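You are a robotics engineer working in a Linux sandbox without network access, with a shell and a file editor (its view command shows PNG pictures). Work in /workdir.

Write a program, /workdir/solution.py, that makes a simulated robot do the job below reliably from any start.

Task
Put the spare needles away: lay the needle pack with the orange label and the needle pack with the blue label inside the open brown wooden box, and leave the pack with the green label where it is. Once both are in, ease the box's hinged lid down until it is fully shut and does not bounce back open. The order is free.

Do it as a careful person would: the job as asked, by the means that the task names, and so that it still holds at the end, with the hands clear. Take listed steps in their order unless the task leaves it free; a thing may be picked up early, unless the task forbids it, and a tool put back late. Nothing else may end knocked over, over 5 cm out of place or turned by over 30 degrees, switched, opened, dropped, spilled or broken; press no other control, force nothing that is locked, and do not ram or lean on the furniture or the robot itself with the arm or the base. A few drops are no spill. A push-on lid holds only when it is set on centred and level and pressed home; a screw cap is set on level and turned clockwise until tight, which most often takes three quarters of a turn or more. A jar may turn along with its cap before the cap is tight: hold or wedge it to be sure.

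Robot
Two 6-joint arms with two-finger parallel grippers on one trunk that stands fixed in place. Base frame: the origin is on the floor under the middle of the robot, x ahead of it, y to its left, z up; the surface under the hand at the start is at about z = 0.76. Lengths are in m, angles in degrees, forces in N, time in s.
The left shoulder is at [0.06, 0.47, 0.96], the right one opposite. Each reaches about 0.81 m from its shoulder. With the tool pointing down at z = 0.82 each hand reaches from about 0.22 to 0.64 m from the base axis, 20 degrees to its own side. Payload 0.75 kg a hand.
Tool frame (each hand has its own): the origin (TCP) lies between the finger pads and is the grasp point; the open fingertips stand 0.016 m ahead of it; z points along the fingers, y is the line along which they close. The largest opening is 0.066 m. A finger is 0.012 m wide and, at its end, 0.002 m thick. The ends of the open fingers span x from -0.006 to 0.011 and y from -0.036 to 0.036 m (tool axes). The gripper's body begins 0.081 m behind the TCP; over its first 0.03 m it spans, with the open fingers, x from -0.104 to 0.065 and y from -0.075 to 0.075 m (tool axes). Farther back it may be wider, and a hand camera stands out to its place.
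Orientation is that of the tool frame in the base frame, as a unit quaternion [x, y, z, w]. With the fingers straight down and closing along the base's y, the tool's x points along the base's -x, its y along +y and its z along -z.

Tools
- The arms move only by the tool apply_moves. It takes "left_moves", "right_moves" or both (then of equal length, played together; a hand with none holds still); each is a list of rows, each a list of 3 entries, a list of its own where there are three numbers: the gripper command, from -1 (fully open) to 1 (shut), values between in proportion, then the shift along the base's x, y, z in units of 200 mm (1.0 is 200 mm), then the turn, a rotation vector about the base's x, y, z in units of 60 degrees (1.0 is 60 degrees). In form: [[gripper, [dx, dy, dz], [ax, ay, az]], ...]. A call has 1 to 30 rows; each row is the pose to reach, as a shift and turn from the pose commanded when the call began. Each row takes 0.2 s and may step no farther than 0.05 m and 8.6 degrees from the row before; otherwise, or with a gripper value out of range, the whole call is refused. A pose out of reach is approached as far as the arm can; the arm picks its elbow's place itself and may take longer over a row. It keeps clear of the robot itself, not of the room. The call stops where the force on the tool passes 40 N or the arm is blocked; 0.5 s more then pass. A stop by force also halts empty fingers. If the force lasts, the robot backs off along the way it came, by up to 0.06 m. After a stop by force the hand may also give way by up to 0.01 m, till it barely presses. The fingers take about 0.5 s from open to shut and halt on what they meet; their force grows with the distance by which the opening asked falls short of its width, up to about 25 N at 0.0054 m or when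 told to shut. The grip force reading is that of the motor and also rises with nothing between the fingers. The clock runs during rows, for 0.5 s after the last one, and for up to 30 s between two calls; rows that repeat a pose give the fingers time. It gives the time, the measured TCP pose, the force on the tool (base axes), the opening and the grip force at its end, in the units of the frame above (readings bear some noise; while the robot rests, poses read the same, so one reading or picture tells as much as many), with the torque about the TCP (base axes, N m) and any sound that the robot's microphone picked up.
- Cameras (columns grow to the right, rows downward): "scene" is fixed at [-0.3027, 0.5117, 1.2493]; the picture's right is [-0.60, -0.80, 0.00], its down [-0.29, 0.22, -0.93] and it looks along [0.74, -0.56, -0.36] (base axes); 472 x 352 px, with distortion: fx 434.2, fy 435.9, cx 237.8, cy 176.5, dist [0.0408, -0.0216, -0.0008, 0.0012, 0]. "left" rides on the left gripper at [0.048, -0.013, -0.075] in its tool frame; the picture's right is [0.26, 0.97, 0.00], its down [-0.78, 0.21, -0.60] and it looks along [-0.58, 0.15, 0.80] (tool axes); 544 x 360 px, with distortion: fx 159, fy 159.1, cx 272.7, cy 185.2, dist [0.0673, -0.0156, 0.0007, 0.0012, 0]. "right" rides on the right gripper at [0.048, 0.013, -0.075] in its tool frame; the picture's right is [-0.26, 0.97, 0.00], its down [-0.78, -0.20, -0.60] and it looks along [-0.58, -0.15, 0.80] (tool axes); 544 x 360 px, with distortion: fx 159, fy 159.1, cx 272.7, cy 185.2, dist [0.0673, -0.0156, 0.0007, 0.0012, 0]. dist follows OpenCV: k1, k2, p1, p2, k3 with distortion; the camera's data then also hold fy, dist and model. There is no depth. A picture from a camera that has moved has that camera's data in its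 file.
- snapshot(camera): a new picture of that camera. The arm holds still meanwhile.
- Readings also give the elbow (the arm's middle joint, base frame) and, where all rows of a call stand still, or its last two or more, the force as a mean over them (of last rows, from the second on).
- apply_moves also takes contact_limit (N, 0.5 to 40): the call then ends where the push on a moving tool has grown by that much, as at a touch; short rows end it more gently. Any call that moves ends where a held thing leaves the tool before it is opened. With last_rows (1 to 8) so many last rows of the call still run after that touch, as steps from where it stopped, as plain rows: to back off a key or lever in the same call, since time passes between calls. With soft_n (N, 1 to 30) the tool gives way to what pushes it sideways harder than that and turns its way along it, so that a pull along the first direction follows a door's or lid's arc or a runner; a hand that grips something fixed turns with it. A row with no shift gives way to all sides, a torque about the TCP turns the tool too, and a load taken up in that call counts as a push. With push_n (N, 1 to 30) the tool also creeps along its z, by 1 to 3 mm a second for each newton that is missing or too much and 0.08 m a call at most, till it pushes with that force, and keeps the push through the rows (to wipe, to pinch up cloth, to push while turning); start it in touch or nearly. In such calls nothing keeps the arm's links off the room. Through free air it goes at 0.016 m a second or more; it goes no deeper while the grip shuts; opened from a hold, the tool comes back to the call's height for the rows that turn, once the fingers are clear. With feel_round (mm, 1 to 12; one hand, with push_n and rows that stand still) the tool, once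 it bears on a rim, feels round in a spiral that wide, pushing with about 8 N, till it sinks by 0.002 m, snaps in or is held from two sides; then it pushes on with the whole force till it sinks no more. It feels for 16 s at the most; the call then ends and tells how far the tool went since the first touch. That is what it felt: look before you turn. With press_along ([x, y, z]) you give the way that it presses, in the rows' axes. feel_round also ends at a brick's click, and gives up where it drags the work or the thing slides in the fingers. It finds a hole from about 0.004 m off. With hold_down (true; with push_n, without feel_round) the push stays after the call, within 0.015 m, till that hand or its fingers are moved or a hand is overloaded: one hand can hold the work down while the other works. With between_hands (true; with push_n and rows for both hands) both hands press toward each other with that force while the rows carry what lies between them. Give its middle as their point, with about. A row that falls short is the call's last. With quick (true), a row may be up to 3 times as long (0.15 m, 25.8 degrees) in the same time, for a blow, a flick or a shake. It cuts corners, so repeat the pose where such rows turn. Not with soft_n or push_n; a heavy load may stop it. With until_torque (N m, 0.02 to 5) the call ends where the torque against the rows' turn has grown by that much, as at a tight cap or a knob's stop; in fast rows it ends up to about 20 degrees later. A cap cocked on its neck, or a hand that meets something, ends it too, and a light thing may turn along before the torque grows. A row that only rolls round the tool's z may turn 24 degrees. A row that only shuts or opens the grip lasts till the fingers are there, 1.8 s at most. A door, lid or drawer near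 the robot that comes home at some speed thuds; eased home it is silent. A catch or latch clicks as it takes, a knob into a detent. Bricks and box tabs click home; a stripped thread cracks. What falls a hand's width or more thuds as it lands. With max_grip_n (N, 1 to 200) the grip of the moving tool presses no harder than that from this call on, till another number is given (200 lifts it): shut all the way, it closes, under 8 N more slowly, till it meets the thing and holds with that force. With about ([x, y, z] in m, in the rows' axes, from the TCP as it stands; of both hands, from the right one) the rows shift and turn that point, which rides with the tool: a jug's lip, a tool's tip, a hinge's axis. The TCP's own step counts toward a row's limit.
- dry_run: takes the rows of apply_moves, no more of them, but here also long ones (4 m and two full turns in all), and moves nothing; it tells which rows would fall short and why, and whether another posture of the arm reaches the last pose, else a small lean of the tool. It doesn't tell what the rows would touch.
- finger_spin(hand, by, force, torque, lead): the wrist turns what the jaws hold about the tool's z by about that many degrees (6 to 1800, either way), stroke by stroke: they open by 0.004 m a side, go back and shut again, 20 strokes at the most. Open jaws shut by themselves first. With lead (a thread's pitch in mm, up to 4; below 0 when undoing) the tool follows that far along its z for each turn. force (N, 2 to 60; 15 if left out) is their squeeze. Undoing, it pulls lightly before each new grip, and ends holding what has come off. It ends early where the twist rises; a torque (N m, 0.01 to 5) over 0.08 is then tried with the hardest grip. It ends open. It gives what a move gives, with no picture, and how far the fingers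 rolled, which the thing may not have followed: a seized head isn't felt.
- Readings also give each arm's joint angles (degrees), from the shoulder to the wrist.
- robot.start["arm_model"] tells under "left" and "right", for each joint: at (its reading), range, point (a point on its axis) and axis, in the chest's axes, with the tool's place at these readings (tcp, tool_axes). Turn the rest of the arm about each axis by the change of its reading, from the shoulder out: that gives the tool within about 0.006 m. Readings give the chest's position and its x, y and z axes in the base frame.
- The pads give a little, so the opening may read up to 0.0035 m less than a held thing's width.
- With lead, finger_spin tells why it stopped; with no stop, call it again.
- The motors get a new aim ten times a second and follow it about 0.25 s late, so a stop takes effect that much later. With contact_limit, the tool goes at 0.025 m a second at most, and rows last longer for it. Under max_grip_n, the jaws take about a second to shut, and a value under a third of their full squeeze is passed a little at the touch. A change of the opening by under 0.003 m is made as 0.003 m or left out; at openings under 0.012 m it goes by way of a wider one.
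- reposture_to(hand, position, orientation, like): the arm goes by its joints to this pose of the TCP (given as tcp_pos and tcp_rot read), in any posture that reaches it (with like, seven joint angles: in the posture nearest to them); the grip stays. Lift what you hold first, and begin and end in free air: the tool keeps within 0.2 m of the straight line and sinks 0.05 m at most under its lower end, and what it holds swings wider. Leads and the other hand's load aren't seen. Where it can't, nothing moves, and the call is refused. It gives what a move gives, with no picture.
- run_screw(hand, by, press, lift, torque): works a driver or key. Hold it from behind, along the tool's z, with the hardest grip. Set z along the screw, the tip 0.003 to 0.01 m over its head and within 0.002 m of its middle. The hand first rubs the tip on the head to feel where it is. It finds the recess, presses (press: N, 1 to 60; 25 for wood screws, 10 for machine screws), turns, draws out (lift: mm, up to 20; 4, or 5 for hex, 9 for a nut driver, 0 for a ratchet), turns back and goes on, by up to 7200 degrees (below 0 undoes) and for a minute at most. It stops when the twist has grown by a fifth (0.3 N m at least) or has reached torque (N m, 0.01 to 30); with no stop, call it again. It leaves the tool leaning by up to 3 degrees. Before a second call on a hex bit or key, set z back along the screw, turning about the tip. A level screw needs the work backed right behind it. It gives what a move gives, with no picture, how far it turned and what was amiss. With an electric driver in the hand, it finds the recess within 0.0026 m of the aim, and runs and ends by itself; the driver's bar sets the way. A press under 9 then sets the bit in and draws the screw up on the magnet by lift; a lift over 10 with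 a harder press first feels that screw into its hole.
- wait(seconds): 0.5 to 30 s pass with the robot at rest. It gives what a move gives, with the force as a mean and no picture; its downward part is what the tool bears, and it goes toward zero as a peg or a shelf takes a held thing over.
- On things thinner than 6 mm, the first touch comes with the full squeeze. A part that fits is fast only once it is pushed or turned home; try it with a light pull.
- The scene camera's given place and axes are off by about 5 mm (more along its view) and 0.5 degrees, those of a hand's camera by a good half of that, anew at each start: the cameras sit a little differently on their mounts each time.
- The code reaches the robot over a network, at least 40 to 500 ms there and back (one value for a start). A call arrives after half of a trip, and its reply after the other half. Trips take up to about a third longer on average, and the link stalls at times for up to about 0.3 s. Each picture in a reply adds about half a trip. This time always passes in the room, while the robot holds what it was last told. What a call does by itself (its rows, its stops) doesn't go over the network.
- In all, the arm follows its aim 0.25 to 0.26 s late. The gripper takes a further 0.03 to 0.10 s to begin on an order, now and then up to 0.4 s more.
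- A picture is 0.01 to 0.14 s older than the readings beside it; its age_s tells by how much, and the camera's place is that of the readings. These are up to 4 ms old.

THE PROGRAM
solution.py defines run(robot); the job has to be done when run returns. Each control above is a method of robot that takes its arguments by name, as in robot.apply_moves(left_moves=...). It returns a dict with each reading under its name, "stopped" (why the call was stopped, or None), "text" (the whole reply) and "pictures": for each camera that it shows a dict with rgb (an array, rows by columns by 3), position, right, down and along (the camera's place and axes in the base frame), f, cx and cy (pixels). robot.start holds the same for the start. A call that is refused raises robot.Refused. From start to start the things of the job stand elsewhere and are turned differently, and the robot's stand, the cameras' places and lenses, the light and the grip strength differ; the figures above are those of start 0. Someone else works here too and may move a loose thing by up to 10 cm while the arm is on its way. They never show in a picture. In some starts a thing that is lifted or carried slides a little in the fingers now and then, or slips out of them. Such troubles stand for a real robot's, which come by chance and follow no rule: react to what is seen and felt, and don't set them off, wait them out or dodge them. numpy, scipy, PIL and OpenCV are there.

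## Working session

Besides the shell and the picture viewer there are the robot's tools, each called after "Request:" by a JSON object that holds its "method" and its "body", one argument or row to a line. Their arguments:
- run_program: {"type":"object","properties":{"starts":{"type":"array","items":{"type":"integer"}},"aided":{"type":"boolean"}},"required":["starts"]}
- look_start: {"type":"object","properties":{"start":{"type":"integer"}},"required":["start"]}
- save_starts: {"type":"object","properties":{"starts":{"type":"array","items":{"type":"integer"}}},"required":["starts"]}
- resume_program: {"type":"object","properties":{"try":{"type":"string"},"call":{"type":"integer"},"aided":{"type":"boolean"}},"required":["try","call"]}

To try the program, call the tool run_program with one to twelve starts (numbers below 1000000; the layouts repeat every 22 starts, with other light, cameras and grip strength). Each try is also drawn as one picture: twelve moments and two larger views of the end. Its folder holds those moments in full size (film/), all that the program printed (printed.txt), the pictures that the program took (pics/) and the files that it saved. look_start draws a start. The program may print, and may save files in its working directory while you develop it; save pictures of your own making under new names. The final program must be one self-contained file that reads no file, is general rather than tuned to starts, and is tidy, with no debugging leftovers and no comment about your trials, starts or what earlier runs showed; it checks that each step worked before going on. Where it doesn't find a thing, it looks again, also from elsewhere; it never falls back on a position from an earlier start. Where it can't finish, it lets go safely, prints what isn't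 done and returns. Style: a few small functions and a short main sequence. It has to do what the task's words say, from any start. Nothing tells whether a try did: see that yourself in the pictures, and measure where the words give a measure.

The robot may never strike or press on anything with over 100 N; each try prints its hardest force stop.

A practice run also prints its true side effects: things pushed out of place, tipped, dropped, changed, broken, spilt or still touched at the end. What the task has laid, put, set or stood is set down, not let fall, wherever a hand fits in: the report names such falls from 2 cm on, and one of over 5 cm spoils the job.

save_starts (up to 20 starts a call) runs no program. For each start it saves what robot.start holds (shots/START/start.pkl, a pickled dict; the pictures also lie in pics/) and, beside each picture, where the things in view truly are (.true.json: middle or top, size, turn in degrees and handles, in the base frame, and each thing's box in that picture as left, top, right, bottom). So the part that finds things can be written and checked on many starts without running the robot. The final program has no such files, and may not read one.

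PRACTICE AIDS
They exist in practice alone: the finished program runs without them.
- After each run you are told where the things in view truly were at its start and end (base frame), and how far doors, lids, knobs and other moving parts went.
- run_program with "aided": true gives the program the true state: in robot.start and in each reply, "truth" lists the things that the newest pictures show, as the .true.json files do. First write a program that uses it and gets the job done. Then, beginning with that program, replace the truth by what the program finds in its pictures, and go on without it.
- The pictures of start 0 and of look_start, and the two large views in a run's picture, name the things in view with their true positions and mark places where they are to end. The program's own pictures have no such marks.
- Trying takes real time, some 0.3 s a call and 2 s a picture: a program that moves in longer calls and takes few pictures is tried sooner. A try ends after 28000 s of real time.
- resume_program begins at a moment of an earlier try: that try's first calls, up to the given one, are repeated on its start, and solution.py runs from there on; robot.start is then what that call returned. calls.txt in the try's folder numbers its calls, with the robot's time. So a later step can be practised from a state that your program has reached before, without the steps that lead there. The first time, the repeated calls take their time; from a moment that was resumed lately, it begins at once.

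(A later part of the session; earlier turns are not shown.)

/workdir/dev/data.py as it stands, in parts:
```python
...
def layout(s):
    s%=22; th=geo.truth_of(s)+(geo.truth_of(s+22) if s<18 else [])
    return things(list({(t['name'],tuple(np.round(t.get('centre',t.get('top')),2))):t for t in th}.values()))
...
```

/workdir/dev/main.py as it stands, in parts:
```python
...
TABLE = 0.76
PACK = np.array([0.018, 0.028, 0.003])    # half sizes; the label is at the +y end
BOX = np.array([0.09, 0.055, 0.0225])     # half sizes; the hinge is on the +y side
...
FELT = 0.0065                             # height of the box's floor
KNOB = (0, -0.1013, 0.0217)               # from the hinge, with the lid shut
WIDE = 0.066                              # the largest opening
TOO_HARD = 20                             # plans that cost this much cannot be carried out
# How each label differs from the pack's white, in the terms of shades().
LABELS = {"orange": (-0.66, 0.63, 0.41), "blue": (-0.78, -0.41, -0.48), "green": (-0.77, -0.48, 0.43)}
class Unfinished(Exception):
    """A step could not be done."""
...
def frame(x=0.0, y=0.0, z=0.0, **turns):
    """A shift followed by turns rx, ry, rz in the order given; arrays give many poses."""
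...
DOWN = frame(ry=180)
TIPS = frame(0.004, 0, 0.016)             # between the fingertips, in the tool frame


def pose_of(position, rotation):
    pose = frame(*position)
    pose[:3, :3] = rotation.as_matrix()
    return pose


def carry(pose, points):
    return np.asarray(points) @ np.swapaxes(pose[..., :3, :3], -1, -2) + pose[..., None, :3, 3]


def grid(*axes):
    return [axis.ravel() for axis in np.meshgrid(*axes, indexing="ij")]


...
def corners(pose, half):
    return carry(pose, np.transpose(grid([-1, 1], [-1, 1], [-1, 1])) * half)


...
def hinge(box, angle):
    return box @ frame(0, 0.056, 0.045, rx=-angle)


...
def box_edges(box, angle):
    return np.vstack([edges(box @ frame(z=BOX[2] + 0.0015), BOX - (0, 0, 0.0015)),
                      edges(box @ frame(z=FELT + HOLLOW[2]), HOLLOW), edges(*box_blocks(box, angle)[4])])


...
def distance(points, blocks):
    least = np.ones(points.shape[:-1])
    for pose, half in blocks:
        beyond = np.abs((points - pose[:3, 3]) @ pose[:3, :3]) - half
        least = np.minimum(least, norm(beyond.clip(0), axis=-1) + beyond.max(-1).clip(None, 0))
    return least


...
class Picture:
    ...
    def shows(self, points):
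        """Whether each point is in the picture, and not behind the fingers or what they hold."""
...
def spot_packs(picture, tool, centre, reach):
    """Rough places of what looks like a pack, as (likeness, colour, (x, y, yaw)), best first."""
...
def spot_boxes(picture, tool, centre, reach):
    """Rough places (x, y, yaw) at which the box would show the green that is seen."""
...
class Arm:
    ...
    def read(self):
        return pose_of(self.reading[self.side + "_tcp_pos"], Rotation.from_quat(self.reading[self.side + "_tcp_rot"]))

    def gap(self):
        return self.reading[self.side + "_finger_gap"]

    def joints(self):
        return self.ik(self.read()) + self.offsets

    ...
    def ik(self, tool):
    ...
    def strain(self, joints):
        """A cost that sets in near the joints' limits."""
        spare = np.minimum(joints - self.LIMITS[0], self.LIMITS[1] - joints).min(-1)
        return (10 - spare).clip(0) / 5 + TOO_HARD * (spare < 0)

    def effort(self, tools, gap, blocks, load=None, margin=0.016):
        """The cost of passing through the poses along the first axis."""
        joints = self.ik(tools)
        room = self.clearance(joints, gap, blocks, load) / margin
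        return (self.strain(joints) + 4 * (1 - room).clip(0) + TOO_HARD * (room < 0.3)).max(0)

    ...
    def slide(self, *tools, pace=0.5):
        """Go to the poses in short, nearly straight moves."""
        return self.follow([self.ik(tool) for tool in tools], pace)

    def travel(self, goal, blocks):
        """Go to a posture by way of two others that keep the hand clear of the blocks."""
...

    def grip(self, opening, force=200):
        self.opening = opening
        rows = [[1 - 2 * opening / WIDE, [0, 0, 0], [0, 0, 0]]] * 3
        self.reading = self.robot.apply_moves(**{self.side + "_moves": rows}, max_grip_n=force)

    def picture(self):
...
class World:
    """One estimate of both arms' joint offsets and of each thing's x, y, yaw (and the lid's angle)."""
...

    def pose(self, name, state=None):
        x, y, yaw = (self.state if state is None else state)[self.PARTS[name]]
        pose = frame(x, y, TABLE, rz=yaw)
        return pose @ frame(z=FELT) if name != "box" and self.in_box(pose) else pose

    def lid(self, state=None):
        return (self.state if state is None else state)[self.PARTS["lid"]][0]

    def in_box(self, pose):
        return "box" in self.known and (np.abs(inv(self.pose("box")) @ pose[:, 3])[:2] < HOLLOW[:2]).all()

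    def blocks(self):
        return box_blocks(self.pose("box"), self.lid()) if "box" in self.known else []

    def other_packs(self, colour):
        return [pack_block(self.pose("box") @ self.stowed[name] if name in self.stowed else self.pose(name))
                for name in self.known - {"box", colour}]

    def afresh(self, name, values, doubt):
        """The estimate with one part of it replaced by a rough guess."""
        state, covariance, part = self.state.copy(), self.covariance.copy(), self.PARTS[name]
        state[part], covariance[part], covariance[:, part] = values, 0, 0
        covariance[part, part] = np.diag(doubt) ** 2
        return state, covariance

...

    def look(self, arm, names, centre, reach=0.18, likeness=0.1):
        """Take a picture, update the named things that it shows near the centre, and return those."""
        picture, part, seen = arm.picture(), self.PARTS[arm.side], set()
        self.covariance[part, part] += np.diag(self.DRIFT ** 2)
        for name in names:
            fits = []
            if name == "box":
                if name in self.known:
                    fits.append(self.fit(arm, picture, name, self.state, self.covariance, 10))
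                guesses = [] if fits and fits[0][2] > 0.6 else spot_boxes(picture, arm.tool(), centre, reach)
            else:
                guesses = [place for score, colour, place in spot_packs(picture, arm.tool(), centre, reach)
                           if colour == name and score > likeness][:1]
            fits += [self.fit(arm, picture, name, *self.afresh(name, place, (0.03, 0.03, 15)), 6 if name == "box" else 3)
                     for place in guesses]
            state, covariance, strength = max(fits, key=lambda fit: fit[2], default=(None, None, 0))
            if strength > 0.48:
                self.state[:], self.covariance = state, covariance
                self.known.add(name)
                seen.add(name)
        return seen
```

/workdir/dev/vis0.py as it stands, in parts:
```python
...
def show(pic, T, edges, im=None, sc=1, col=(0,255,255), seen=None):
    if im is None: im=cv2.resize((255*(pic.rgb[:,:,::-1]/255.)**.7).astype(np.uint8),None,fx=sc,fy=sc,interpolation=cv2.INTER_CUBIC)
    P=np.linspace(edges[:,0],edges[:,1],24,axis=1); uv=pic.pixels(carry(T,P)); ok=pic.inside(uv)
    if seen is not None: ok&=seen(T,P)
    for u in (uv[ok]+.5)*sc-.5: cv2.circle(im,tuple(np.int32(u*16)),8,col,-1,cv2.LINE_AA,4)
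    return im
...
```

View /workdir/start0/pics/000_scene.png

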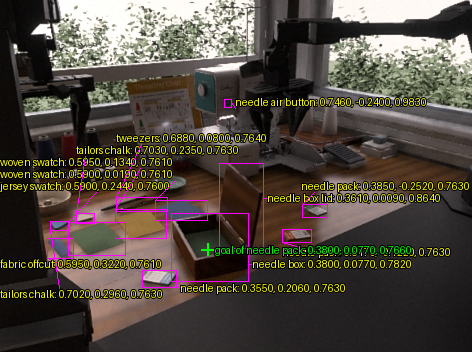

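```bash
cd /workdir; OMP_NUM_THREADS=1 python3 dev/data.py; cat dev/collect.py; cat dev/mpics.py; cat shots/0/pics/000_scene.true.json | head -c 3000
```

```text
0 {'box': [0.38, 0.077, 165.0], 'green': [0.385, -0.252, -90.0], 'orange': [0.317, -0.122, -21.0], 'blue': [0.355, 0.206, 127.0]}
1 {'box': [0.36, 0.063, 6.0], 'green': [0.335, -0.142, -90.0], 'orange': [0.299, -0.063, 27.0], 'blue': [0.376, 0.326, 170.0]}
2 {'box': [0.306, 0.13, 83.0], 'green': [0.335, -0.167, -90.0], 'orange': [0.377, -0.021, 137.0], 'blue': [0.445, 0.27, 75.0]}
3 {'box': [0.432, 0.055, 0.0], 'green': [0.317, -0.2, -90.0], 'orange': [0.363, -0.139, 113.0], 'blue': [0.308, 0.371, -169.0]}
4 {'box': [0.37, -0.072, 22.0], 'green': [0.385, -0.326, -90.0], 'orange': [0.435, -0.225, -109.0], 'blue': [0.355, 0.162, 149.0]}
5 {'box': [0.655, -0.415, 128.0], 'green': [0.39, -0.649, -135.0], 'orange': [0.444, -0.566, -102.0], 'blue': [0.675, -0.22, -6.0]}
6 {'box': [0.34, -0.053, -147.0], 'green': [0.335, -0.316, -90.0], 'orange': [0.439, -0.217, 146.0], 'blue': [0.384, 0.222, 30.0]}
7 {'box': [0.32, -0.03, -110.0], 'green': [0.385, -0.275, -90.0], 'orange': [0.473, -0.202, 55.0], 'blue': [0.48, 0.18, -153.0]}
8 {'box': [0.381, -0.001, -22.0], 'green': [0.385, -0.326, -90.0], 'orange': [0.423, -0.165, 52.0], 'blue': [0.316, 0.288, -80.0]}
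9 {'box': [0.326, 0.081, -68.0], 'green': [0.335, -0.233, -90.0], 'orange': [0.299, -0.067, -173.0], 'blue': [0.371, 0.301, 130.0]}
10 {'box': [0.326, 0.013, 46.0], 'green': [0.335, -0.327, -90.0], 'orange': [0.442, -0.246, -164.0], 'blue': [0.357, 0.275, 177.0]}
11 {'box': [0.331, 0.103, 11.0], 'green': [0.335, -0.202, -90.0], 'orange': [0.359, -0.139, 56.0], 'blue': [0.36, 0.245, -162.0]}
12 {'box': [0.413, -0.021, 18.0], 'green': [0.35, -0.3, -90.0], 'orange': [0.483, -0.207, 14.0], 'blue': [0.488, 0.155, -70.0]}
13 {'box': [0.334, 0.078, -68.0], 'green': [0.335, -0.163, -90.0], 'orange': [0.439, -0.137, -28.0], 'blue': [0.343, 0.29, -58.0]}
14 {'box': [0.407, -0.11, 78.0], 'green': [0.335, -0.356, -90.0], 'orange': [0.26, -0.214, 169.0], 'blue': [0.433, 0.195, 0.0]}
15 {'box': [0.352, 0.032, -151.0], 'green': [0.252, -0.25, -90.0], 'orange': [0.36, -0.112, 11.0], 'blue': [0.369, 0.18, 171.0]}
16 {'box': [0.286, 0.167, -150.0], 'green': [0.335, -0.23, -90.0], 'orange': [0.428, -0.166, -46.0], 'blue': [0.249, 0.319, 133.0]}
17 {'box': [0.365, 0.113, 88.0], 'green': [0.385, -0.295, -90.0], 'orange': [0.329, -0.12, 146.0], 'blue': [0.414, 0.34, -25.0]}
18 {'box': [0.38, 0.062, -89.0], 'green': [0.385, -0.261, -90.0], 'orange': [0.395, -0.204, 79.0], 'blue': [0.436, 0.228, -149.0]}
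19 {'box': [0.333, 0.041, -166.0], 'green': [0.335, -0.271, -90.0], 'orange': [0.387, -0.205, 55.0], 'blue': [0.312, 0.178, -153.0]}
20 {'box': [0.371, 0.099, 95.0], 'green': [0.296, -0.2, -90.0], 'orange': [0.372, -0.075, 149.0], 'blue': [0.339, 0.379, 17.0]}
21 {'box': [0.397, -0.087, -125.0], 'green': [0.335, -0.434, -90.0], 'orange': [0.24, -0.242, 82.0], 'blue': [0.368, 0.074, 36.0]}
LOG = []
TH = {}
def note(reply):
    for t in reply.get("truth", []):
        TH[(t["name"], tuple(t.get("centre", t.get("top", [0]))))] = t
def snap(robot, A, tag, goal=None):
    r = robot.snapshot(camera=A.side); note(r)
    LOG.append(dict(tag=tag, side=A.side, pic=r["pictures"][A.side], reading={k: v for k, v in A.reading.items() if k not in ("pictures", "truth", "text", "arm_model")}, goal=goal))
def go(A, T, sol, gap=.066, direct=False):
    q = A.ik(T)
    if A.spare(q) < 0: return False
    if direct: path = [q]
    else:
        path, c = A.route(q, gap, sol)
        if c < .012: print("no route", c); return False
    return A.follow(path)
def run(robot):
    arms = {s: Arm(robot, s) for s in ("left", "right")}; note(robot.start)
    sg = {"left": 1, "right": -1}
    park = lambda A: frame(.33, sg[A.side] * .42, 1.05) @ DOWN
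    for A in arms.values():
        go(A, frame(.33, sg[A.side] * .18, 1.05) @ DOWN, [], direct=True); snap(robot, A, "survey1")
    for A in arms.values():
        go(A, park(A), [], direct=True); snap(robot, A, "park")
    if not [t for t in TH.values() if t["name"] == "needle box" and "centre" in t and t["centre"][0] < .55]:
        A = arms["right"]
        go(A, frame(.5, -.42, 1.03, rz=-30) @ DOWN, [], direct=True); snap(robot, A, "survey2")
    b = [t for t in TH.values() if t["name"] == "needle box" and "centre" in t][0]; box = frame(*b["centre"][:2], TABLE, rz=b["yaw"])
    packs = sorted([t for t in TH.values() if t["name"] == "needle pack" and t["yaw"] not in (-90, -135)], key=lambda t: t["centre"][1])
    sol = box_solids(box) + [(frame(.4, 0, TABLE - .1), (1, 1, .1))]
    for A in arms.values():
        def best(T, cost, gap, need=.015):
            q = A.ik(T); sp = A.spare(q).min(1); c = A.clearance(q, gap, sol[:-1]).min(1)
            tot = cost + np.maximum(0, 10 - sp) / 5 + np.maximum(0, .03 - c) / .01 + 99 * ((sp < 0) | (c < need)); i = tot.argmin()
            return T[i] if tot[i] < 50 else None
        for t in packs:
            T, c = grasps(frame(*t["centre"][:2], TABLE, rz=t["yaw"]))
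            T = best(np.stack([frame(z=h) @ T for h in (.11, .035)], 1), c, .066)
            if T is not None and go(A, T[0], sol):
                snap(robot, A, "pack.11", T[0]); go(A, T[1], sol, direct=True); snap(robot, A, "pack.035", T[1]); go(A, T[0], sol, direct=True)
        T, c = lays(box); T = best(np.stack([frame(z=h) @ T for h in (.15, .075)], 1), c, .066)
        if T is not None and go(A, T[0], sol):
            snap(robot, A, "lay.15", T[0]); go(A, T[1], sol, direct=True); snap(robot, A, "lay.075", T[1]); go(A, T[0], sol, direct=True)
        ang = np.array([100, 50, 0.]); T, c, par = swings(box, ang); c = c + 99 * (A.spare(A.ik(T)).min(1) < 0)
        T = best(np.stack([frame(z=h) @ T[:, 0] @ frame(z=-k) for h, k in ((.04, .06), (.01, .04))], 1), c, .04, .012)
        if T is not None and go(A, T[0], sol):
            snap(robot, A, "knob.1", T[0]); go(A, T[1], sol, direct=True); snap(robot, A, "knob.05", T[1]); go(A, T[0], sol, direct=True)
        for yaw, pitch, roll, x, y in ((50, 0, 0, .42, .2), (-50, 0, 0, .42, .2), (0, -25, 0, .42, .15), (-sg[A.side] * 40, -20, 20, .45, .1)):
            T = frame(x, sg[A.side] * y, .99, rz=yaw, ry=pitch, rx=roll) @ DOWN
            if go(A, T, sol): snap(robot, A, "free", T)
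        go(A, park(A), sol)
    pickle.dump(dict(log=LOG, truth=list(TH.values()), model=robot.start["arm_model"]), open("log.pkl", "wb"))
import sys,glob,cv2,numpy as np,os
run=sys.argv[1]; out=sys.argv[2]; pat=sys.argv[3:] 
fs=sorted(glob.glob(f'{run}/pics/*.png'))
cols=3; sc=1
sel=[]
for p in pat:
    if p.startswith('c='): cols=int(p[2:])
    elif p.startswith('s='): sc=float(p[2:])
    elif ':' in p: a,b=p.split(':'); sel+= fs[int(a):int(b)]
    else: sel+=[f for f in fs if p in os.path.basename(f)]
sel=sel or fs
ims=[]
for f in sel:
    im=cv2.imread(f); c=np.zeros((360,544,3),np.uint8); h,w=min(360,im.shape[0]),min(544,im.shape[1]); c[:h,:w]=im[:h,:w]
    c=cv2.resize(c,None,fx=sc,fy=sc,interpolation=cv2.INTER_CUBIC)
    cv2.putText(c,os.path.basename(f)[:-4],(5,20),0,0.6,(0,255,255),2); ims.append(c)
while len(ims)%cols: ims.append(ims[0]*0)
cv2.imwrite(out,np.vstack([np.hstack(ims[i:i+cols]) for i in range(0,len(ims),cols)]))
{"time_s": 0.0, "things": [{"name": "needle pack", "centre": [0.317, -0.122, 0.763], "size": [0.036, 0.056, 0.006], "yaw": -21.0, "tilt": 0, "foot_top_z": [0.76, 0.766], "box": [282, 229, 311, 242]}, {"name": "needle box", "top": [0.38, 0.077, 0.766], "size": [0.16, 0.09], "yaw": 165.0}, {"name": "needle pack", "centre": [0.355, 0.206, 0.763], "size": [0.036, 0.056, 0.006], "yaw": 127.0, "tilt": 0, "foot_top_z": [0.76, 0.766], "box": [142, 270, 176, 287]}, {"name": "needle box lid", "centre": [0.361, 0.009, 0.864], "handles": [[0.355, -0.014, 0.901]], "moves": "turns", "axis": [0.96, -0.26, 0.0], "pivot": [0.365, 0.023, 0.805], "now": 100.0, "shut_open": [0.0, 100.0], "box": [219, 163, 263, 248]}, {"name": "needle box", "centre": [0.38, 0.077, 0.782], "size": [0.18, 0.11, 0.045], "yaw": 165.0, "tilt": 0, "foot_top_z": [0.76, 0.805], "box":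 [171, 213, 248, 281]}, {"name": "needle pack", "centre": [0.385, -0.252, 0.763], "size": [0.036, 0.056, 0.006], "yaw": -90.0, "tilt": 0, "foot_top_z": [0.76, 0.766], "box": [302, 204, 327, 217]}, {"name": "fabric offcut", "centre": [0.595, 0.322, 0.761], "corners": [[0.643, 0.313, 0.761], [0.638, 0.338, 0.761], [0.547, 0.332, 0.761], [0.551, 0.308, 0.761]], "top_z": 0.763, "own_corners": [[0.547, 0.332, 0.761], [0.551, 0.308, 0.761], [0.643, 0.313, 0.761], [0.638, 0.338, 0.761]], "lies_open": 1.0, "box": [47, 238, 73, 258]}, {"name": "fabric offcut", "centre": [0.594, 0.361, 0.761], "corners": [[0.64, 0.365, 0.761], [0.55, 0.383, 0.761], [0.548, 0.359, 0.761], [0.638, 0.341, 0.761]], "top_z": 0.763, "own_corners": [[0.55, 0.383, 0.761], [0.548, 0.359, 0.761], [0.638, 0.341, 0.761], [0.64, 0.365, 0.761]], "lies_open": 1.0}, {"name": "jersey swatch", "centre": [0.59, 0.244, 0.76], "corners": [[0.654, 0.204, 0.76], [0.65, 0.288, 0.76], [0.525, 0.285, 0.76], [0.529, 0.2, 0.76]], "top_z": 0.76, "own_corners": [[0.525, 0.285, 0.76], [0.529, 0.2, 0.76], [0.654, 0.204, 0.76], [0.65, 0.288, 0.76]], "lies_open": 1.0, "box": [68, 222, 125, 255]}, {"name": "woven swatch", "centre": [0.59, 0.019, 0.761], "corners": [[0.655, -0.02, 0.761], [0.649, 0.064, 0.761], [0.524, 0.059, 0.761], [0.53, -0.026, 0.761]], "top_z": 0.761, "own_corners": [[0.524, 0.059, 0.761], [0.53, -0.026, 0.761], [0.655, -0.02, 0.761], [0.649, 0.064, 0.761]], "lies_open": 1.0, "box": [155, 200, 207, 220]}, {"name": "woven swatch", "centre": [0.595, 0.134, 0.761], "corners": [[0.66, 0.169, 0.761], [0.536, 0.183, 0.761], [0.529, 0.099, 0.761], [0.653, 0.085, 0.761]], "top_z": 0.761, "own_corners": [[0.536, 0.183, 0.761], [0.529, 0.099, 0.761], [0.653, 0.085, 0.761], [0.66, 0.169, 0.761]], "lies_open": 1.0, "box":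 [115, 209, 166, 238]}, {"name": "tailors chalk", "centre": [0.702, 0.296, 0.763], "size": [0.041, 0.038, 0.007], "yaw": -60.0, "tilt": 0, "foot_top_z": [0.76, 0.767], "box": [50, 221, 69, 230]}, {"name": "tailors chalk", "centre": [0.703, 0.235, 0.763], "size": [0.041, 0.038, 0.007], "yaw": -90.0, "tilt": 0, "foot_top_z": [0.76, 0.767], "box": [7
```

```bash
cd /workdir; cp dev/main.py dev/main_v0.py; python3 - <<'EOF'
import re
s=open('dev/main.py').read()
a=s.index("    def look(self, arm, names, centre")
s=s[:a]+'''    def look(self, arm, names, centre, reach=0.18):
        """Take a picture, update the named things that it shows near the centre, and return those."""
        picture, part, seen = arm.picture(), self.PARTS[arm.side], set()
        self.covariance[part, part] += np.diag(self.DRIFT ** 2)
        for name in names:
            fits = (self.box_fits if name == "box" else self.pack_fits)(arm, picture, name, centre, reach)
            state, covariance, strength = max(fits, key=lambda fit: fit[2], default=(None, None, 0))
            if strength > 0.48:
                self.state[:], self.covariance = state, covariance
                self.known.add(name)
                seen.add(name)
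        return seen

    def box_fits(self, arm, picture, name, centre, reach):
        if name in self.known:
            state, covariance, strength = self.fit(arm, picture, name, self.state, self.covariance, 10)
            yield state, covariance, strength + 0.03
        for place in spot_boxes(picture, arm.tool(), centre, reach):
            fit = self.fit(arm, picture, name, *self.afresh(name, place, (0.03, 0.03, 15)), 6)
            rim = box_edges(inv(arm.tool()) @ self.pose(name, fit[0]), self.lid())
            if picture.shows(rim).mean() > 0.6:
                yield fit

    def pack_fits(self, arm, picture, name, centre, reach):
        for likeness, colour, place in spot_packs(picture, arm.tool(), centre, reach):
            expected = name in self.known and norm(place[:2] - self.pose(name)[:2, 3]) < 0.03
            if colour == name and likeness > (0.08 if expected else 0.3):
                return [self.fit(arm, picture, name, *self.afresh(name, place, (0.03, 0.03, 15)), 3)]
        return []


# ---------------------------------------------------------------- getting about and finding things

def park(world, arm):
    if np.abs(arm.joints() - arm.rest).max() > 8:
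        arm.travel(arm.rest, world.blocks() + GROUND)


def go(world, arm, tool):
    """Travel to the pose with the other arm out of the way."""
    park(world, world.partner(arm))
    return arm.travel(arm.ik(tool), world.blocks() + GROUND)


def view(world, point, turn):
    """An arm and a pose for it that looks down on the point, if possible turned as wished."""
    yaw, pitch, roll = grid(np.arange(-90, 91, 15), np.arange(-50, 31, 10), np.arange(-30, 31, 15))
    aims = frame(*point, TABLE, rz=yaw, ry=pitch, rx=roll)
    tools = aims @ DOWN @ frame(z=-0.25 / aims[:, 2, 2])
    wish = np.hypot(pitch, roll) / 15 + np.abs(yaw - turn) / 45
    costs = [arm.effort(tools[None], WIDE, world.blocks(), margin=0.04) + wish + abs(point[1] - arm.shoulder[1])
             for arm in world.arms]
    side, best = np.unravel_index(np.argmin(costs), np.shape(costs))
    return world.arms[side], tools[best]


def find(world, name):
    """Look for a thing where it was last known to be, and then all over the table."""
    places = [(world.pose(name)[:2, 3], turn) for turn in (0, 60, -60) if name in world.known]
    for point, turn in places + [(point, turn) for turn in (0, 45, -45) for point in LOOKOUTS]:
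        arm, tool = view(world, point, turn)
        arm.grip(WIDE)
        go(world, arm, tool)
        if name in world.look(arm, ["box", *LABELS], point, 0.35):
            return
    raise Unfinished(f"{name} could not be found")


def moved(before, after):
    return norm(corners(before, PACK) - corners(after, PACK), axis=1).max() > 0.02


# ---------------------------------------------------------------- the packs

def holds(world, arm, colour, pack):
    """The ways to take a pack at that pose: their costs, and the tool's poses in the pack's frame."""
    turn, lean = grid([90, -90, 0, 180], np.arange(-40, 41, 10))
    hold = frame(rz=turn, ry=lean) @ DOWN @ inv(TIPS)
    tools = pack @ hold @ frame(z=[[0], [-0.035], [-0.09]])
    cost = arm.effort(tools, 0.06, world.blocks() + world.other_packs(colour), margin=0.012)
    return cost + np.abs(lean) / 30 + 2 * (turn % 180 == 0), hold


def width(hold):
    return 2 * np.abs(hold[:3, 1]) @ PACK


def lay_costs(world, arm, colour, hold, spots):
    """The costs of laying the held pack down at the spots, and the poses that the tool needs for it."""
    tilt = np.arange(-30, 31, 10)[:, None]
    packs = spots @ pose_of((0, 0, 0), Rotation.from_rotvec(hold[:3, 1] * tilt, degrees=True))[:, None]
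    raise NotImplementedError
'''
open('/tmp/draft.py','w').write(s)
EOF
grep -n "sound\|Sound" -r runs/*/printed.txt | head -5; python3 - <<'EOF'
import pickle
D=pickle.load(open('/workdir/runs/007_start0/log.pkl','rb'))
print(D['log'][3]['reading'])
EOF
```

```text
{'stopped': None, 'time_s': 10.3, 'left_tcp_pos': [0.3304, 0.4199, 1.0557], 'left_tcp_rot': [-0.002, 1.0, -0.004, 0.002], 'left_wrist_force': [10.6, -2.6, 4.5], 'left_ft_torque': [0.12, 0.16, 0.03], 'left_finger_gap': 0.0659, 'left_gripper_force': 0.1, 'left_joint angles': [10.2, -16.0, 0.0, 107.8, 0.4, 88.0, 10.4], 'left_elbow': [0.0351, 0.4739, 1.2651], 'right_tcp_pos': [0.3295, -0.4216, 1.0577], 'right_tcp_rot': [-0.002, 1.0, 0.009, 0.0], 'right_wrist_force': [11.2, 2.6, 5.0], 'right_ft_torque': [-0.05, 0.2, -0.06], 'right_finger_gap': 0.0659, 'right_gripper_force': 0.1, 'right_joint angles': [9.5, -16.2, 0.0, 107.6, 1.0, 88.5, 9.2], 'right_elbow': [0.0339, -0.4737, 1.2652], "right joints allow a turn about the tool's z of": [160.0, -180.0], 'chest position': [-0.0001, -0.0, 0.9599], 'chest axes': [[1.0, 0.0, 0.0], [0.0, 1.0, 0.0], [0.0, 0.0, 1.0]]}
```

```bash
cd /workdir; python3 - <<'EOF'
s=open('/tmp/draft.py').read()
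a=s.index("# ---------------------------------------------------------------- the packs")
s=s[:a]+'''# ---------------------------------------------------------------- the packs

def holds(world, arm, colour, packs):
    """The ways to take a pack at each pose: their costs, and the tool's poses in the pack's frame."""
    turn, lean = grid([90, -90, 0, 180], np.arange(-40, 41, 10))
    ways = frame(rz=turn, ry=lean) @ DOWN @ inv(TIPS)
    tools = np.stack([packs[..., None, :, :] @ ways @ frame(z=-back) for back in (0, 0.035, 0.09)])
    cost = arm.effort(tools, 0.06, world.blocks() + world.other_packs(colour), margin=0.012)
    return cost + np.abs(lean) / 30 + 2 * (turn % 180 == 0), ways


def width(hold):
    return 2 * np.abs(hold[:3, 1]) @ PACK


def crowding(world, colour, spots):
    """The cost of the spots' nearness to the box's walls and to other packs."""
    points = carry(spots, np.transpose(grid([-1, 0, 1], [-1, 0, 1], [1])) * PACK)
    room = distance(points, world.blocks() + world.other_packs(colour)).min(-1)
    return (0.018 - room).clip(0) / 0.003 + TOO_HARD * (room < 0.006)


def box_spots(world, arm, colour):
    """Poses for the pack in the box and their costs; the middle is best left free."""
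    x, y, yaw = grid(np.linspace(-0.054, 0.054, 10), np.linspace(-0.016, 0.016, 5), np.arange(0, 360, 15))
    spots = world.pose("box") @ frame(x, y, FELT, rz=yaw)
    return spots, crowding(world, colour, spots) + (0.045 - np.abs(x)).clip(0) / 0.015


def relay_spots(world, arm, colour):
    """Poses on the table between the arms, costed by how well the other arm takes the pack there."""
    x, y, yaw = grid(np.linspace(0.27, 0.45, 5), np.linspace(-0.18, 0.18, 10), np.arange(0, 180, 30))
    spots = frame(x, y, TABLE, rz=yaw)
    spots = spots[distance(spots[:, :3, 3], [(world.pose("box"), BOX)]) > 0.04]
    costs = crowding(world, colour, spots) + holds(world, world.partner(arm), colour, spots)[0].min(-1)
    return np.vstack([spots, spots @ frame(rz=180)]), np.tile(costs, 2)


def best_lay(world, arm, colour, hold, spots, costs):
    """The cost of the best of the spots for a pack so held, that spot, and the tool's pose for it."""
    index, tilt = grid(np.argsort(costs)[:300], np.arange(-30, 31, 10))
    lift = (PACK[0] + PACK[1] - width(hold) / 2) * np.sin(np.radians(np.abs(tilt)))
    tools = spots[index] @ frame(z=lift) @ hold @ TIPS @ frame(ry=tilt) @ inv(TIPS)
    blocks = world.blocks() + world.other_packs(colour)
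    costs = costs[index] + np.abs(tilt) / 15 + arm.effort(frame(z=[[0], [0.035], [0.08]]) @ tools, width(hold) + 0.008, blocks)
    return costs.min(), spots[index[costs.argmin()]], tools[costs.argmin()]


def plan_carry(world, colour):
    """The arm, its hold and the kind of spot: into the box if one arm can, else to the other arm."""
    options = [(cost, arm, hold) for arm in world.arms for cost, hold in zip(*holds(world, arm, colour, world.pose(colour)))]
    options = sorted((option for option in options if option[0] < TOO_HARD), key=lambda option: option[0])
    for kind in (box_spots, relay_spots):
        least, plan = TOO_HARD, None
        spots = {arm: kind(world, arm, colour) for arm in {option[1] for option in options}}
        for cost, arm, hold in options[:10]:
            if cost < least - 1:
                cost += best_lay(world, arm, colour, hold, *spots[arm])[0]
                if cost < least:
                    least, plan = cost, (arm, hold, kind)
        if plan:
            return plan
    raise Unfinished(f"{colour} cannot be brought to the box from where it lies")


def let_go(arm, opening):
    """Open the fingers and draw them back."""
    arm.grip(opening)
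    arm.load = None
    arm.slide(frame(z=0.07) @ arm.tool(), pace=0.7)


def pick(world, arm, colour, hold):
    """Take the pack and lift it; False if it has been moved or is not in the fingers."""
    planned = world.pose(colour)
    arm.grip(min(width(hold) + 0.022, WIDE))
    go(world, arm, planned @ hold @ frame(z=-0.09))
    for back in (0.035, 0.012):
        if colour not in world.look(arm, ["box", colour], planned[:2, 3]) or moved(planned, world.pose(colour)):
            let_go(arm, arm.opening)
            return False
        arm.slide(world.pose(colour) @ hold @ frame(z=-back))
    arm.slide(frame(z=-0.003) @ world.pose(colour) @ hold, pace=0.25)
    arm.grip(0)
    if abs(arm.gap() - width(hold)) > 0.006:
        let_go(arm, WIDE)
        return False
    arm.load = inv(hold)
    return arm.slide(frame(z=0.07) @ arm.tool())


def lay(world, arm, colour, hold, kind):
    """Set the held pack down on the best spot of that kind, looking at the box on the way."""
    for height in (0.09, 0.06):
        cost, spot, tool = best_lay(world, arm, colour, hold, *kind(world, arm, colour))
        if not go(world, arm, frame(z=height) @ tool):
            return
        world.look(arm, ["box"], spot[:2, 3])
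    cost, spot, tool = best_lay(world, arm, colour, hold, *kind(world, arm, colour))
    arm.slide(frame(z=0.055) @ tool, frame(z=0.015) @ tool)
    arm.slide(frame(z=-0.002) @ tool, pace=0.25)
    world.state[world.PARTS[colour]] = *spot[:2, 3], np.degrees(np.arctan2(spot[1, 0], spot[0, 0]))
    let_go(arm, width(hold) + 0.008)


def stow(world, colour):
    """Bring the pack into the box, until it is seen to lie there."""
    for _ in range(8):
        find(world, colour)
        if world.in_box(world.pose(colour)):
            world.stowed[colour] = inv(world.pose("box")) @ world.pose(colour)
            return
        arm, hold, kind = plan_carry(world, colour)
        if pick(world, arm, colour, hold):
            lay(world, arm, colour, hold, kind)
        arm.load = None
    raise Unfinished(f"{colour} did not stay in the fingers")


# ---------------------------------------------------------------- the lid

def swing(box, angles, flip, skew, first, last):
    """The tool's poses on the knob at the lid's angles; its lean goes from `first` to `last`."""
    lean = last + (first - last - 100) * angles / 100
    return hinge(box, angles) @ frame(*KNOB, rz=90 + skew, ry=lean) @ frame(rz=180 + flip) @ DOWN @ inv(TIPS) @ frame(z=0.008)


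def plan_swing(world):
    """The arm and the style of swing that serve best."""
    styles = flip, skew, first, last = grid([0, 180], np.arange(-45, 46, 15), np.arange(0, 51, 10), np.arange(-30, 41, 10))
    box, angles = world.pose("box"), np.linspace(world.lid(), 0, 5)[:, None]
    tools = swing(box, angles, *styles)
    hover = tools[:1] @ frame(z=-0.06)
    wish = np.abs(skew) / 20 + np.abs(first - 35) / 15 + np.abs(last) / 30 + flip / 180
    costs = [wish + arm.strain(arm.ik(tools)).max(0) + arm.effort(hover, 0.04, world.blocks(), margin=0.012) for arm in world.arms]
    side, best = np.unravel_index(np.argmin(costs), np.shape(costs))
    if costs[side][best] >= TOO_HARD:
        raise Unfinished("no arm can follow the lid's knob")
    return world.arms[side], np.transpose(styles)[best]


def shut_lid(world):
    find(world, "box")
    arm, style = plan_swing(world)
    arm.grip(0.04)
    go(world, arm, swing(world.pose("box"), world.lid(), *style) @ frame(z=-0.07))
    for back in (0.03, 0):
        world.look(arm, ["box"], world.pose("box")[:2, 3])
        arm.slide(swing(world.pose("box"), world.lid(), *style) @ frame(z=-back), pace=0.35)
    arm.grip(0)
    arm.slide(*swing(world.pose("box"), np.arange(world.lid() - 4, 12, -4), *style))
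    arm.slide(*swing(world.pose("box"), np.arange(12, -0.1, -1.5), *style))
    for depth in (0.005, 0.01, 0.015, 0.02, 0.03, 0.04):
        arm.slide(frame(z=-depth) @ swing(world.pose("box"), 0, *style), pace=0.2)
        if "click" in arm.reading["text"]:
            break
    arm.slide(swing(world.pose("box"), 0, *style))
    world.state[world.PARTS["lid"]] = 0
    let_go(arm, 0.04)


def run(robot):
    world = World(robot)
    try:
        find(world, "box")
        find(world, "box")
        for colour in ("orange", "blue"):
            stow(world, colour)
        shut_lid(world)
    except Unfinished as problem:
        print("Not done:", problem)
    for arm in world.arms:
        park(world, arm)
'''
s=s.replace('''TOO_HARD = 20 ''','''SQUEEZE = 8                               # newtons
LOOKOUTS = [(0.33, 0.15), (0.33, -0.15), (0.48, -0.38), (0.48, 0.38), (0.3, -0.5), (0.3, 0.5)]
TOO_HARD = 20 ''')
s=s.replace('''TIPS = frame(0.004, 0, 0.016)             # between the fingertips, in the tool frame
''','''TIPS = frame(0.004, 0, 0.016)             # between the fingertips, in the tool frame
GROUND = [(frame(z=TABLE - 0.1), (2, 2, 0.1)), (frame(z=0.73), (0.2, 0.6, 0.1))]    # table and robot's stand
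''')
s=s.replace('''    def grip(self, opening, force=200):
        self.opening = opening
        rows = [[1 - 2 * opening / WIDE, [0, 0, 0], [0, 0, 0]]] * 3
        self.reading = self.robot.apply_moves(**{self.side + "_moves": rows}, max_grip_n=force)
''','''    def grip(self, opening):
        if opening != self.opening:
            self.opening = opening
            rows = [[1 - 2 * opening / WIDE, [0, 0, 0], [0, 0, 0]]] * 3
            self.reading = self.robot.apply_moves(**{self.side + "_moves": rows}, max_grip_n=SQUEEZE)
''')
s=s.replace('''    def pose(self, name, state=None):
''','''    def partner(self, arm):
        return self.arms[arm is self.arms[0]]

    def pose(self, name, state=None):
''')
open('dev/main.py','w').write(s)
EOF
cat > dev/tail.py <<'EOF'


# ================================================================ development tail
import pickle as _pk, time as _tm, traceback as _tb
_LOG, _TXT, _TRUTH = [], [], {}
def _say(*a):
    _TXT.append(" ".join(str(np.round(x, 4).tolist()) if isinstance(x, (np.ndarray, float, np.floating)) else str(x) for x in a))
class _Spy:
    def __init__(s, robot): s.robot, s.start, s.t, s.truth = robot, robot.start, 0, robot.start.get("truth", [])
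    def snapshot(s, **k):
        r = s.robot.snapshot(**k); s.shot = r["pictures"][k["camera"]]; s.truth = r.get("truth", []); return r
    def __getattr__(s, name):
        def call(**k):
            r = getattr(s.robot, name)(**k); side = "left" if "left_moves" in k else "right"; s.t = r.get("time_s", s.t)
            extra = {n: v for n, v in r.items() if not n.startswith(("left", "right", "chest")) and n not in ("text", "pictures", "truth", "time_s") and v}
            _say(f"    t={s.t:.1f} {name} {side[0]} n={len(k.get(side + '_moves', []))}", "pos", r[side + "_tcp_pos"], "F", r[side + "_wrist_force"], "gap", r[side + "_finger_gap"], r[side + "_gripper_force"], extra or "")
            notes = [l for l in r["text"].splitlines() if not l.startswith(("left", "right", "chest", "time_s"))]
            if notes: _say("      TEXT", " | ".join(notes)[:400])
            return r
        return call
_look = World.look
def _spy_look(self, arm, names, centre, *a, **k):
    before = pickle_state(self); t0 = _tm.process_time(); fits = []; fit = World.fit
    def spy_fit(w, arm, picture, name, *b):
        r = fit(w, arm, picture, name, *b); fits.append(f"{name}:{r[2]:.2f}"); return r
    World.fit = spy_fit
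    try: seen = _look(self, arm, names, centre, *a, **k)
    finally: World.fit = fit
    _LOG.append(dict(side=arm.side, pic=arm.robot.shot, reading={n: v for n, v in arm.reading.items() if n not in ("pictures", "truth", "text", "arm_model")}, before=before, after=pickle_state(self), names=list(names), centre=np.array(centre), seen=seen, truth=arm.robot.truth, load=arm.load, slip=arm.slip, t=arm.robot.t))
    _say(f"  LOOK#{len(_LOG) - 1} {arm.side} {' '.join(fits)} seen={sorted(seen)}", *[f"{n}={np.round(self.state[self.PARTS[n]], 3).tolist()}" for n in sorted(seen)], f"lid={self.lid():.1f} off={np.round(arm.offsets, 1).tolist()} cpu={_tm.process_time() - t0:.1f}")
    return seen
def pickle_state(w): return dict(state=w.state.copy(), covariance=w.covariance.copy(), known=set(w.known), stowed=dict(w.stowed))
World.look = _spy_look
def _trace(name, show=lambda r: ""):
    f = globals()[name]
    def g(*a, **k):
        _say(">", name, *[getattr(x, "side", x) for x in a if isinstance(x, (str, Arm))]); r = f(*a, **k)
        if show(r): _say("<", name, show(r))
        return r
    globals()[name] = g
for _n in ("find", "lay", "stow", "shut_lid", "let_go"): _trace(_n)
_trace("pick", lambda r: str(r))
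_trace("plan_carry", lambda r: f"{r[0].side} z={np.round(r[1][:3, 2], 2).tolist()} w={width(r[1]):.3f} {r[2].__name__}")
_trace("plan_swing", lambda r: f"{r[0].side} {r[1].tolist()}")
_lay = best_lay
def best_lay(*a):
    r = _lay(*a); _say("      lay cost", float(r[0]), "in box", (inv(a[0].pose("box")) @ r[1])[:2, 3], "z", r[2][:3, 2].round(2)); return r
_run = run
def run(robot):
    try: _run(_Spy(robot))
    except Exception: print(_tb.format_exc()[-900:]); _say(_tb.format_exc())
    open("log.txt", "w").write("\n".join(_TXT) + "\n"); _pk.dump(dict(log=_LOG, model=robot.start["arm_model"]), open("log.pkl", "wb"))
EOF
cat > dev/mk.sh <<'EOF'
cd /workdir; cat dev/main.py dev/tail.py > solution.py; python3 -m py_compile solution.py && echo built
EOF
cat > dev/t2.py <<'EOF'
# offline feasibility of the plans on the true layouts
import sys, time, pickle
import main as S, numpy as np, data
from main import *
from multiprocessing import Pool
ST=pickle.load(open('shots/0/start.pkl','rb'))
class Fake: start=ST
def world(L):
    W=World(Fake)
    for n,v in L.items(): W.state[W.PARTS[n]]=v; W.known.add(n)
    return W
def play(L):
    W=world(L); out=[]; ok=True
    try:
        for c in ('orange','blue'):
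            for k in range(3):
                arm,hold,kind=plan_carry(W,c); cs,ways=holds(W,arm,c,W.pose(c)); hc=cs[np.abs(ways-hold).sum((1,2)).argmin()]
                cost,spot,tool=best_lay(W,arm,c,hold,*kind(W,arm,c))
                W.state[W.PARTS[c]]=*spot[:2,3],np.degrees(np.arctan2(spot[1,0],spot[0,0]))
                out.append(f"{c[0]}:{arm.side[0]} w{width(hold)*1000:.0f} lean{np.degrees(np.arccos(-hold[2,2])):.0f} {hc:.1f}+{cost:.1f} {'RELAY' if kind is relay_spots else np.round((inv(W.pose('box'))@spot)[:2,3]*1000)}")
                if kind is box_spots: W.stowed[c]=inv(W.pose('box'))@spot; break
            else: raise Unfinished('relay loop')
        arm,st=plan_swing(W); out.append(f"lid {arm.side[0]} {st}")
    except Unfinished as e: out.append('FAIL '+str(e)); ok=False
    return ok,out
def one(s):
    t0=time.process_time(); ok,out=play(data.layout(s)); return f"{s} {time.process_time()-t0:.0f}s "+' | '.join(out)
if __name__=='__main__':
    for r in Pool(2).map(one,range(22)): print(r)
EOF
OMP_NUM_THREADS=1 OPENBLAS_NUM_THREADS=1 python3 dev/t2.py
```

```text
0 7s o:r w36 lean10 0.3+0.6 RELAY | o:l w36 lean10 0.6+2.3 [30.  0.] | b:l w36 lean10 0.3+1.3 [-30.   0.] | lid r [ 0  0 30 40]
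1 3s o:r w36 lean10 0.3+1.0 [-30.   0.] | b:l w36 lean10 0.3+1.3 [30.  0.] | lid l [ 0  0 30  0]
2 2s o:l w36 lean10 0.8+1.0 [30. -0.] | b:l w36 lean10 0.3+1.3 [-30.   0.] | lid l [ 0  0 30  0]
3 4s o:r w36 lean0 0.0+3.2 [-30.   0.] | b:l w36 lean0 0.0+3.9 [30.  0.] | lid l [ 0  0 30 10]
4 7s o:r w36 lean10 0.3+1.0 [30.  0.] | b:l w36 lean0 0.0+0.6 RELAY | b:r w36 lean10 0.6+2.3 [-30.   0.] | lid l [ 0  0 30 30]
5 7s o:r w36 lean0 0.0+3.0 [42.  0.] | b:r w56 lean40 3.3+0.0 RELAY | b:r w36 lean0 0.0+6.8 [-30.   0.] | lid r [ 0  0 30 30]
6 3s o:r w36 lean10 0.3+1.0 [30.  0.] | b:l w36 lean0 0.0+2.9 [-30.   0.] | lid r [ 0  0 30  0]
7 2s o:r w36 lean10 0.3+1.0 [30.  0.] | b:l w36 lean10 0.3+1.3 [-30.   0.] | lid r [ 0 15 30  0]
8 3s o:r w36 lean10 0.3+1.1 [30.  0.] | b:l w36 lean10 0.3+1.3 [-30.   0.] | lid l [ 0  0 30 20]
9 2s o:l w36 lean10 0.3+1.0 [30.  0.] | b:l w36 lean10 0.3+1.3 [-30.  -0.] | lid l [ 0  0 20  0]
10 2s o:r w36 lean10 0.3+1.0 [-30.  -0.] | b:l w36 lean10 0.3+1.3 [30. -0.] | lid l [ 0  0 30  0]
11 3s o:r w36 lean10 0.3+2.7 [-30.   0.] | b:l w36 lean10 0.3+1.3 [30.  0.] | lid l [ 0  0 30  0]
12 6s o:r w36 lean10 0.3+1.0 [-30.  -0.] | b:l w36 lean10 0.3+0.3 RELAY | b:r w36 lean10 0.3+1.6 [30.  0.] | lid l [ 0  0 30 30]
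13 2s o:r w36 lean10 0.3+1.0 [30.  0.] | b:l w36 lean10 0.3+1.3 [-30.   0.] | lid l [  0 -15  30   0]
14 7s o:r w36 lean10 1.0+1.0 [30.  0.] | b:l w36 lean0 0.0+0.0 RELAY | b:r w36 lean10 0.3+1.3 [-30.   0.] | lid r [ 0  0 30  0]
15 3s o:r w36 lean10 0.3+2.0 [30.  0.] | b:l w36 lean0 0.0+2.9 [-30.   0.] | lid r [ 0  0 30 20]
16 8s o:r w36 lean0 0.0+0.0 RELAY | o:l w36 lean10 0.3+1.6 [-30.   0.] | b:l w36 lean0 0.0+2.9 [30. -0.] | lid l [180   0  10   0]
17 4s o:r w36 lean0 0.0+5.7 [-30.   0.] | b:l w36 lean0 0.0+2.6 [42. -0.] | lid l [ 0  0 30  0]
18 3s o:r w36 lean10 2.5+1.4 [30.  0.] | b:l w36 lean10 0.3+1.3 [-30.   0.] | lid l [  0 -15   0   0]
19 3s o:r w36 lean0 0.0+2.6 [42.  0.] | b:l w36 lean10 0.3+1.0 [-30.  -0.] | lid r [ 0  0 30 20]
20 4s o:r w36 lean0 0.0+5.7 [-30.   0.] | b:l w36 lean0 0.0+2.6 [42.  0.] | lid l [ 0  0 30  0]
21 2s o:r w36 lean10 0.3+1.0 [30.  0.] | b:l w36 lean0 0.0+3.2 [-30.   0.] | lid r [ 0 15 30  0]
```

```bash
cd /workdir; bash dev/mk.sh
```

```text
built
```

Request:
{"method": "run_program", "body": {
  "starts": [1],
  "aided": true
}}

```text
start 1: the program ran to its end; ended at 394 s after 140 calls; force stops 0; side effects: none; picture: runs/009_start1/film.png
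truly, at the start (base frame, m): needle pack middle [0.299, -0.063, 0.763], turned 27.0 degrees; needle box top [0.36, 0.063, 0.766], turned 7.0 degrees; needle pack middle [0.376, 0.326, 0.763], turned 170.0 degrees; needle box lid middle [0.352, 0.133, 0.864], turned to 100.0 degrees (shut 0.0, open 100.0); needle box middle [0.36, 0.063, 0.782], turned 7.0 degrees; needle pack middle [0.335, -0.142, 0.763], turned -90.0 degrees; woven swatch middle [0.54, 0.169, 0.761], its own corners [[0.474, 0.209, 0.761], [0.48, 0.124, 0.761], [0.605, 0.13, 0.761], [0.599, 0.214, 0.761]], 100% lying open; woven swatch middle [0.545, 0.284, 0.761], its own corners [[0.486, 0.333, 0.761], [0.479, 0.249, 0.761], [0.603, 0.235, 0.761], [0.61, 0.319, 0.761]], 100% lying open; needle air button middle [0.696, -0.09, 0.983], slid to -0.0 (shut 0.0, open 0.003); jersey swatch middle [0.54, 0.394, 0.76], its own corners [[0.475, 0.435, 0.76], [0.479, 0.35, 0.76], [0.604, 0.354, 0.76], [0.6, 0.438, 0.76]], 100% lying open; red tension dial middle [0.691, -0.222, 1.026], turned to -0.0 degrees (shut -60.0, open 60.0); needle bar middle [0.721, -0.138, 0.927], slid to 0.0 (shut 0.0, open 0.025); tweezer leg middle [0.632, 0.238, 0.764], turned to -0.0 degrees (shut 0.0, open 5.0); green tension dial middle [0.691, -0.248, 1.026], turned to -0.0 degrees (shut -60.0, open 60.0); tweezers middle [0.638, 0.23, 0.764], turned -90.0 degrees; foot pressure dial middle [0.758, -0.043, 1.018], turned to -0.0 degrees (shut -60.0, open 60.0)
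truly, at the end (base frame, m): needle box top [0.362, 0.053, 0.766], turned 6.0 degrees; needle box lid middle [0.363, 0.049, 0.81], turned to -0.0 degrees (shut 0.0, open 100.0); pedal middle [0.542, -0.45, 0.797], turned to -0.0 degrees (shut 0.0, open 12.0); foot control middle [0.542, -0.45, 0.769], turned -90.0 degrees; serger plug middle [0.535, -0.635, 0.801], turned -90.0 degrees; woven swatch middle [0.545, 0.284, 0.761], its own corners [[0.486, 0.333, 0.761], [0.479, 0.249, 0.761], [0.603, 0.235, 0.761], [0.61, 0.319, 0.761]], 100% lying open; needle pack middle [0.335, -0.142, 0.763], turned -90.0 degrees; front cover middle [0.617, -0.28, 0.786], turned to 90.0 degrees (shut 0.0, open 90.0); woven swatch middle [0.54, 0.169, 0.761], its own corners [[0.474, 0.209, 0.761], [0.48, 0.124, 0.761], [0.605, 0.13, 0.761], [0.599, 0.214, 0.761]], 100% lying open; foot lever middle [0.762, -0.37, 0.933], turned to -0.0 degrees (shut -8.0, open 36.0)
truly, parts that move: needle box lid turns from 0 (shut) to 100 (open) degrees: 100 at the start, -0 to 100 on the way, -0 at the end; needle air button slides from 0 (shut) to 3 (open) mm: -0 at the start, -0 to -0 on the way, -0 at the end; red tension dial turns from -60 (shut) to 60 (open) degrees: -0 at the start, -0 to -0 on the way, -0 at the end; needle bar slides from 0 (shut) to 25 (open) mm: 0 at the start, 0 to 0 on the way, 0 at the end; tweezer leg turns from 0 (shut) to 5 (open) degrees: -0 at the start, -0 to -0 on the way, -0 at the end; green tension dial turns from -60 (shut) to 60 (open) degrees: -0 at the start, -0 to -0 on the way, -0 at the end; foot pressure dial turns from -60 (shut) to 60 (open) degrees: -0 at the start, -0 to -0 on the way, -0 at the end; pedal turns from 0 (shut) to 12 (open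) degrees: -0 at the start, -0 to -0 on the way, -0 at the end
```

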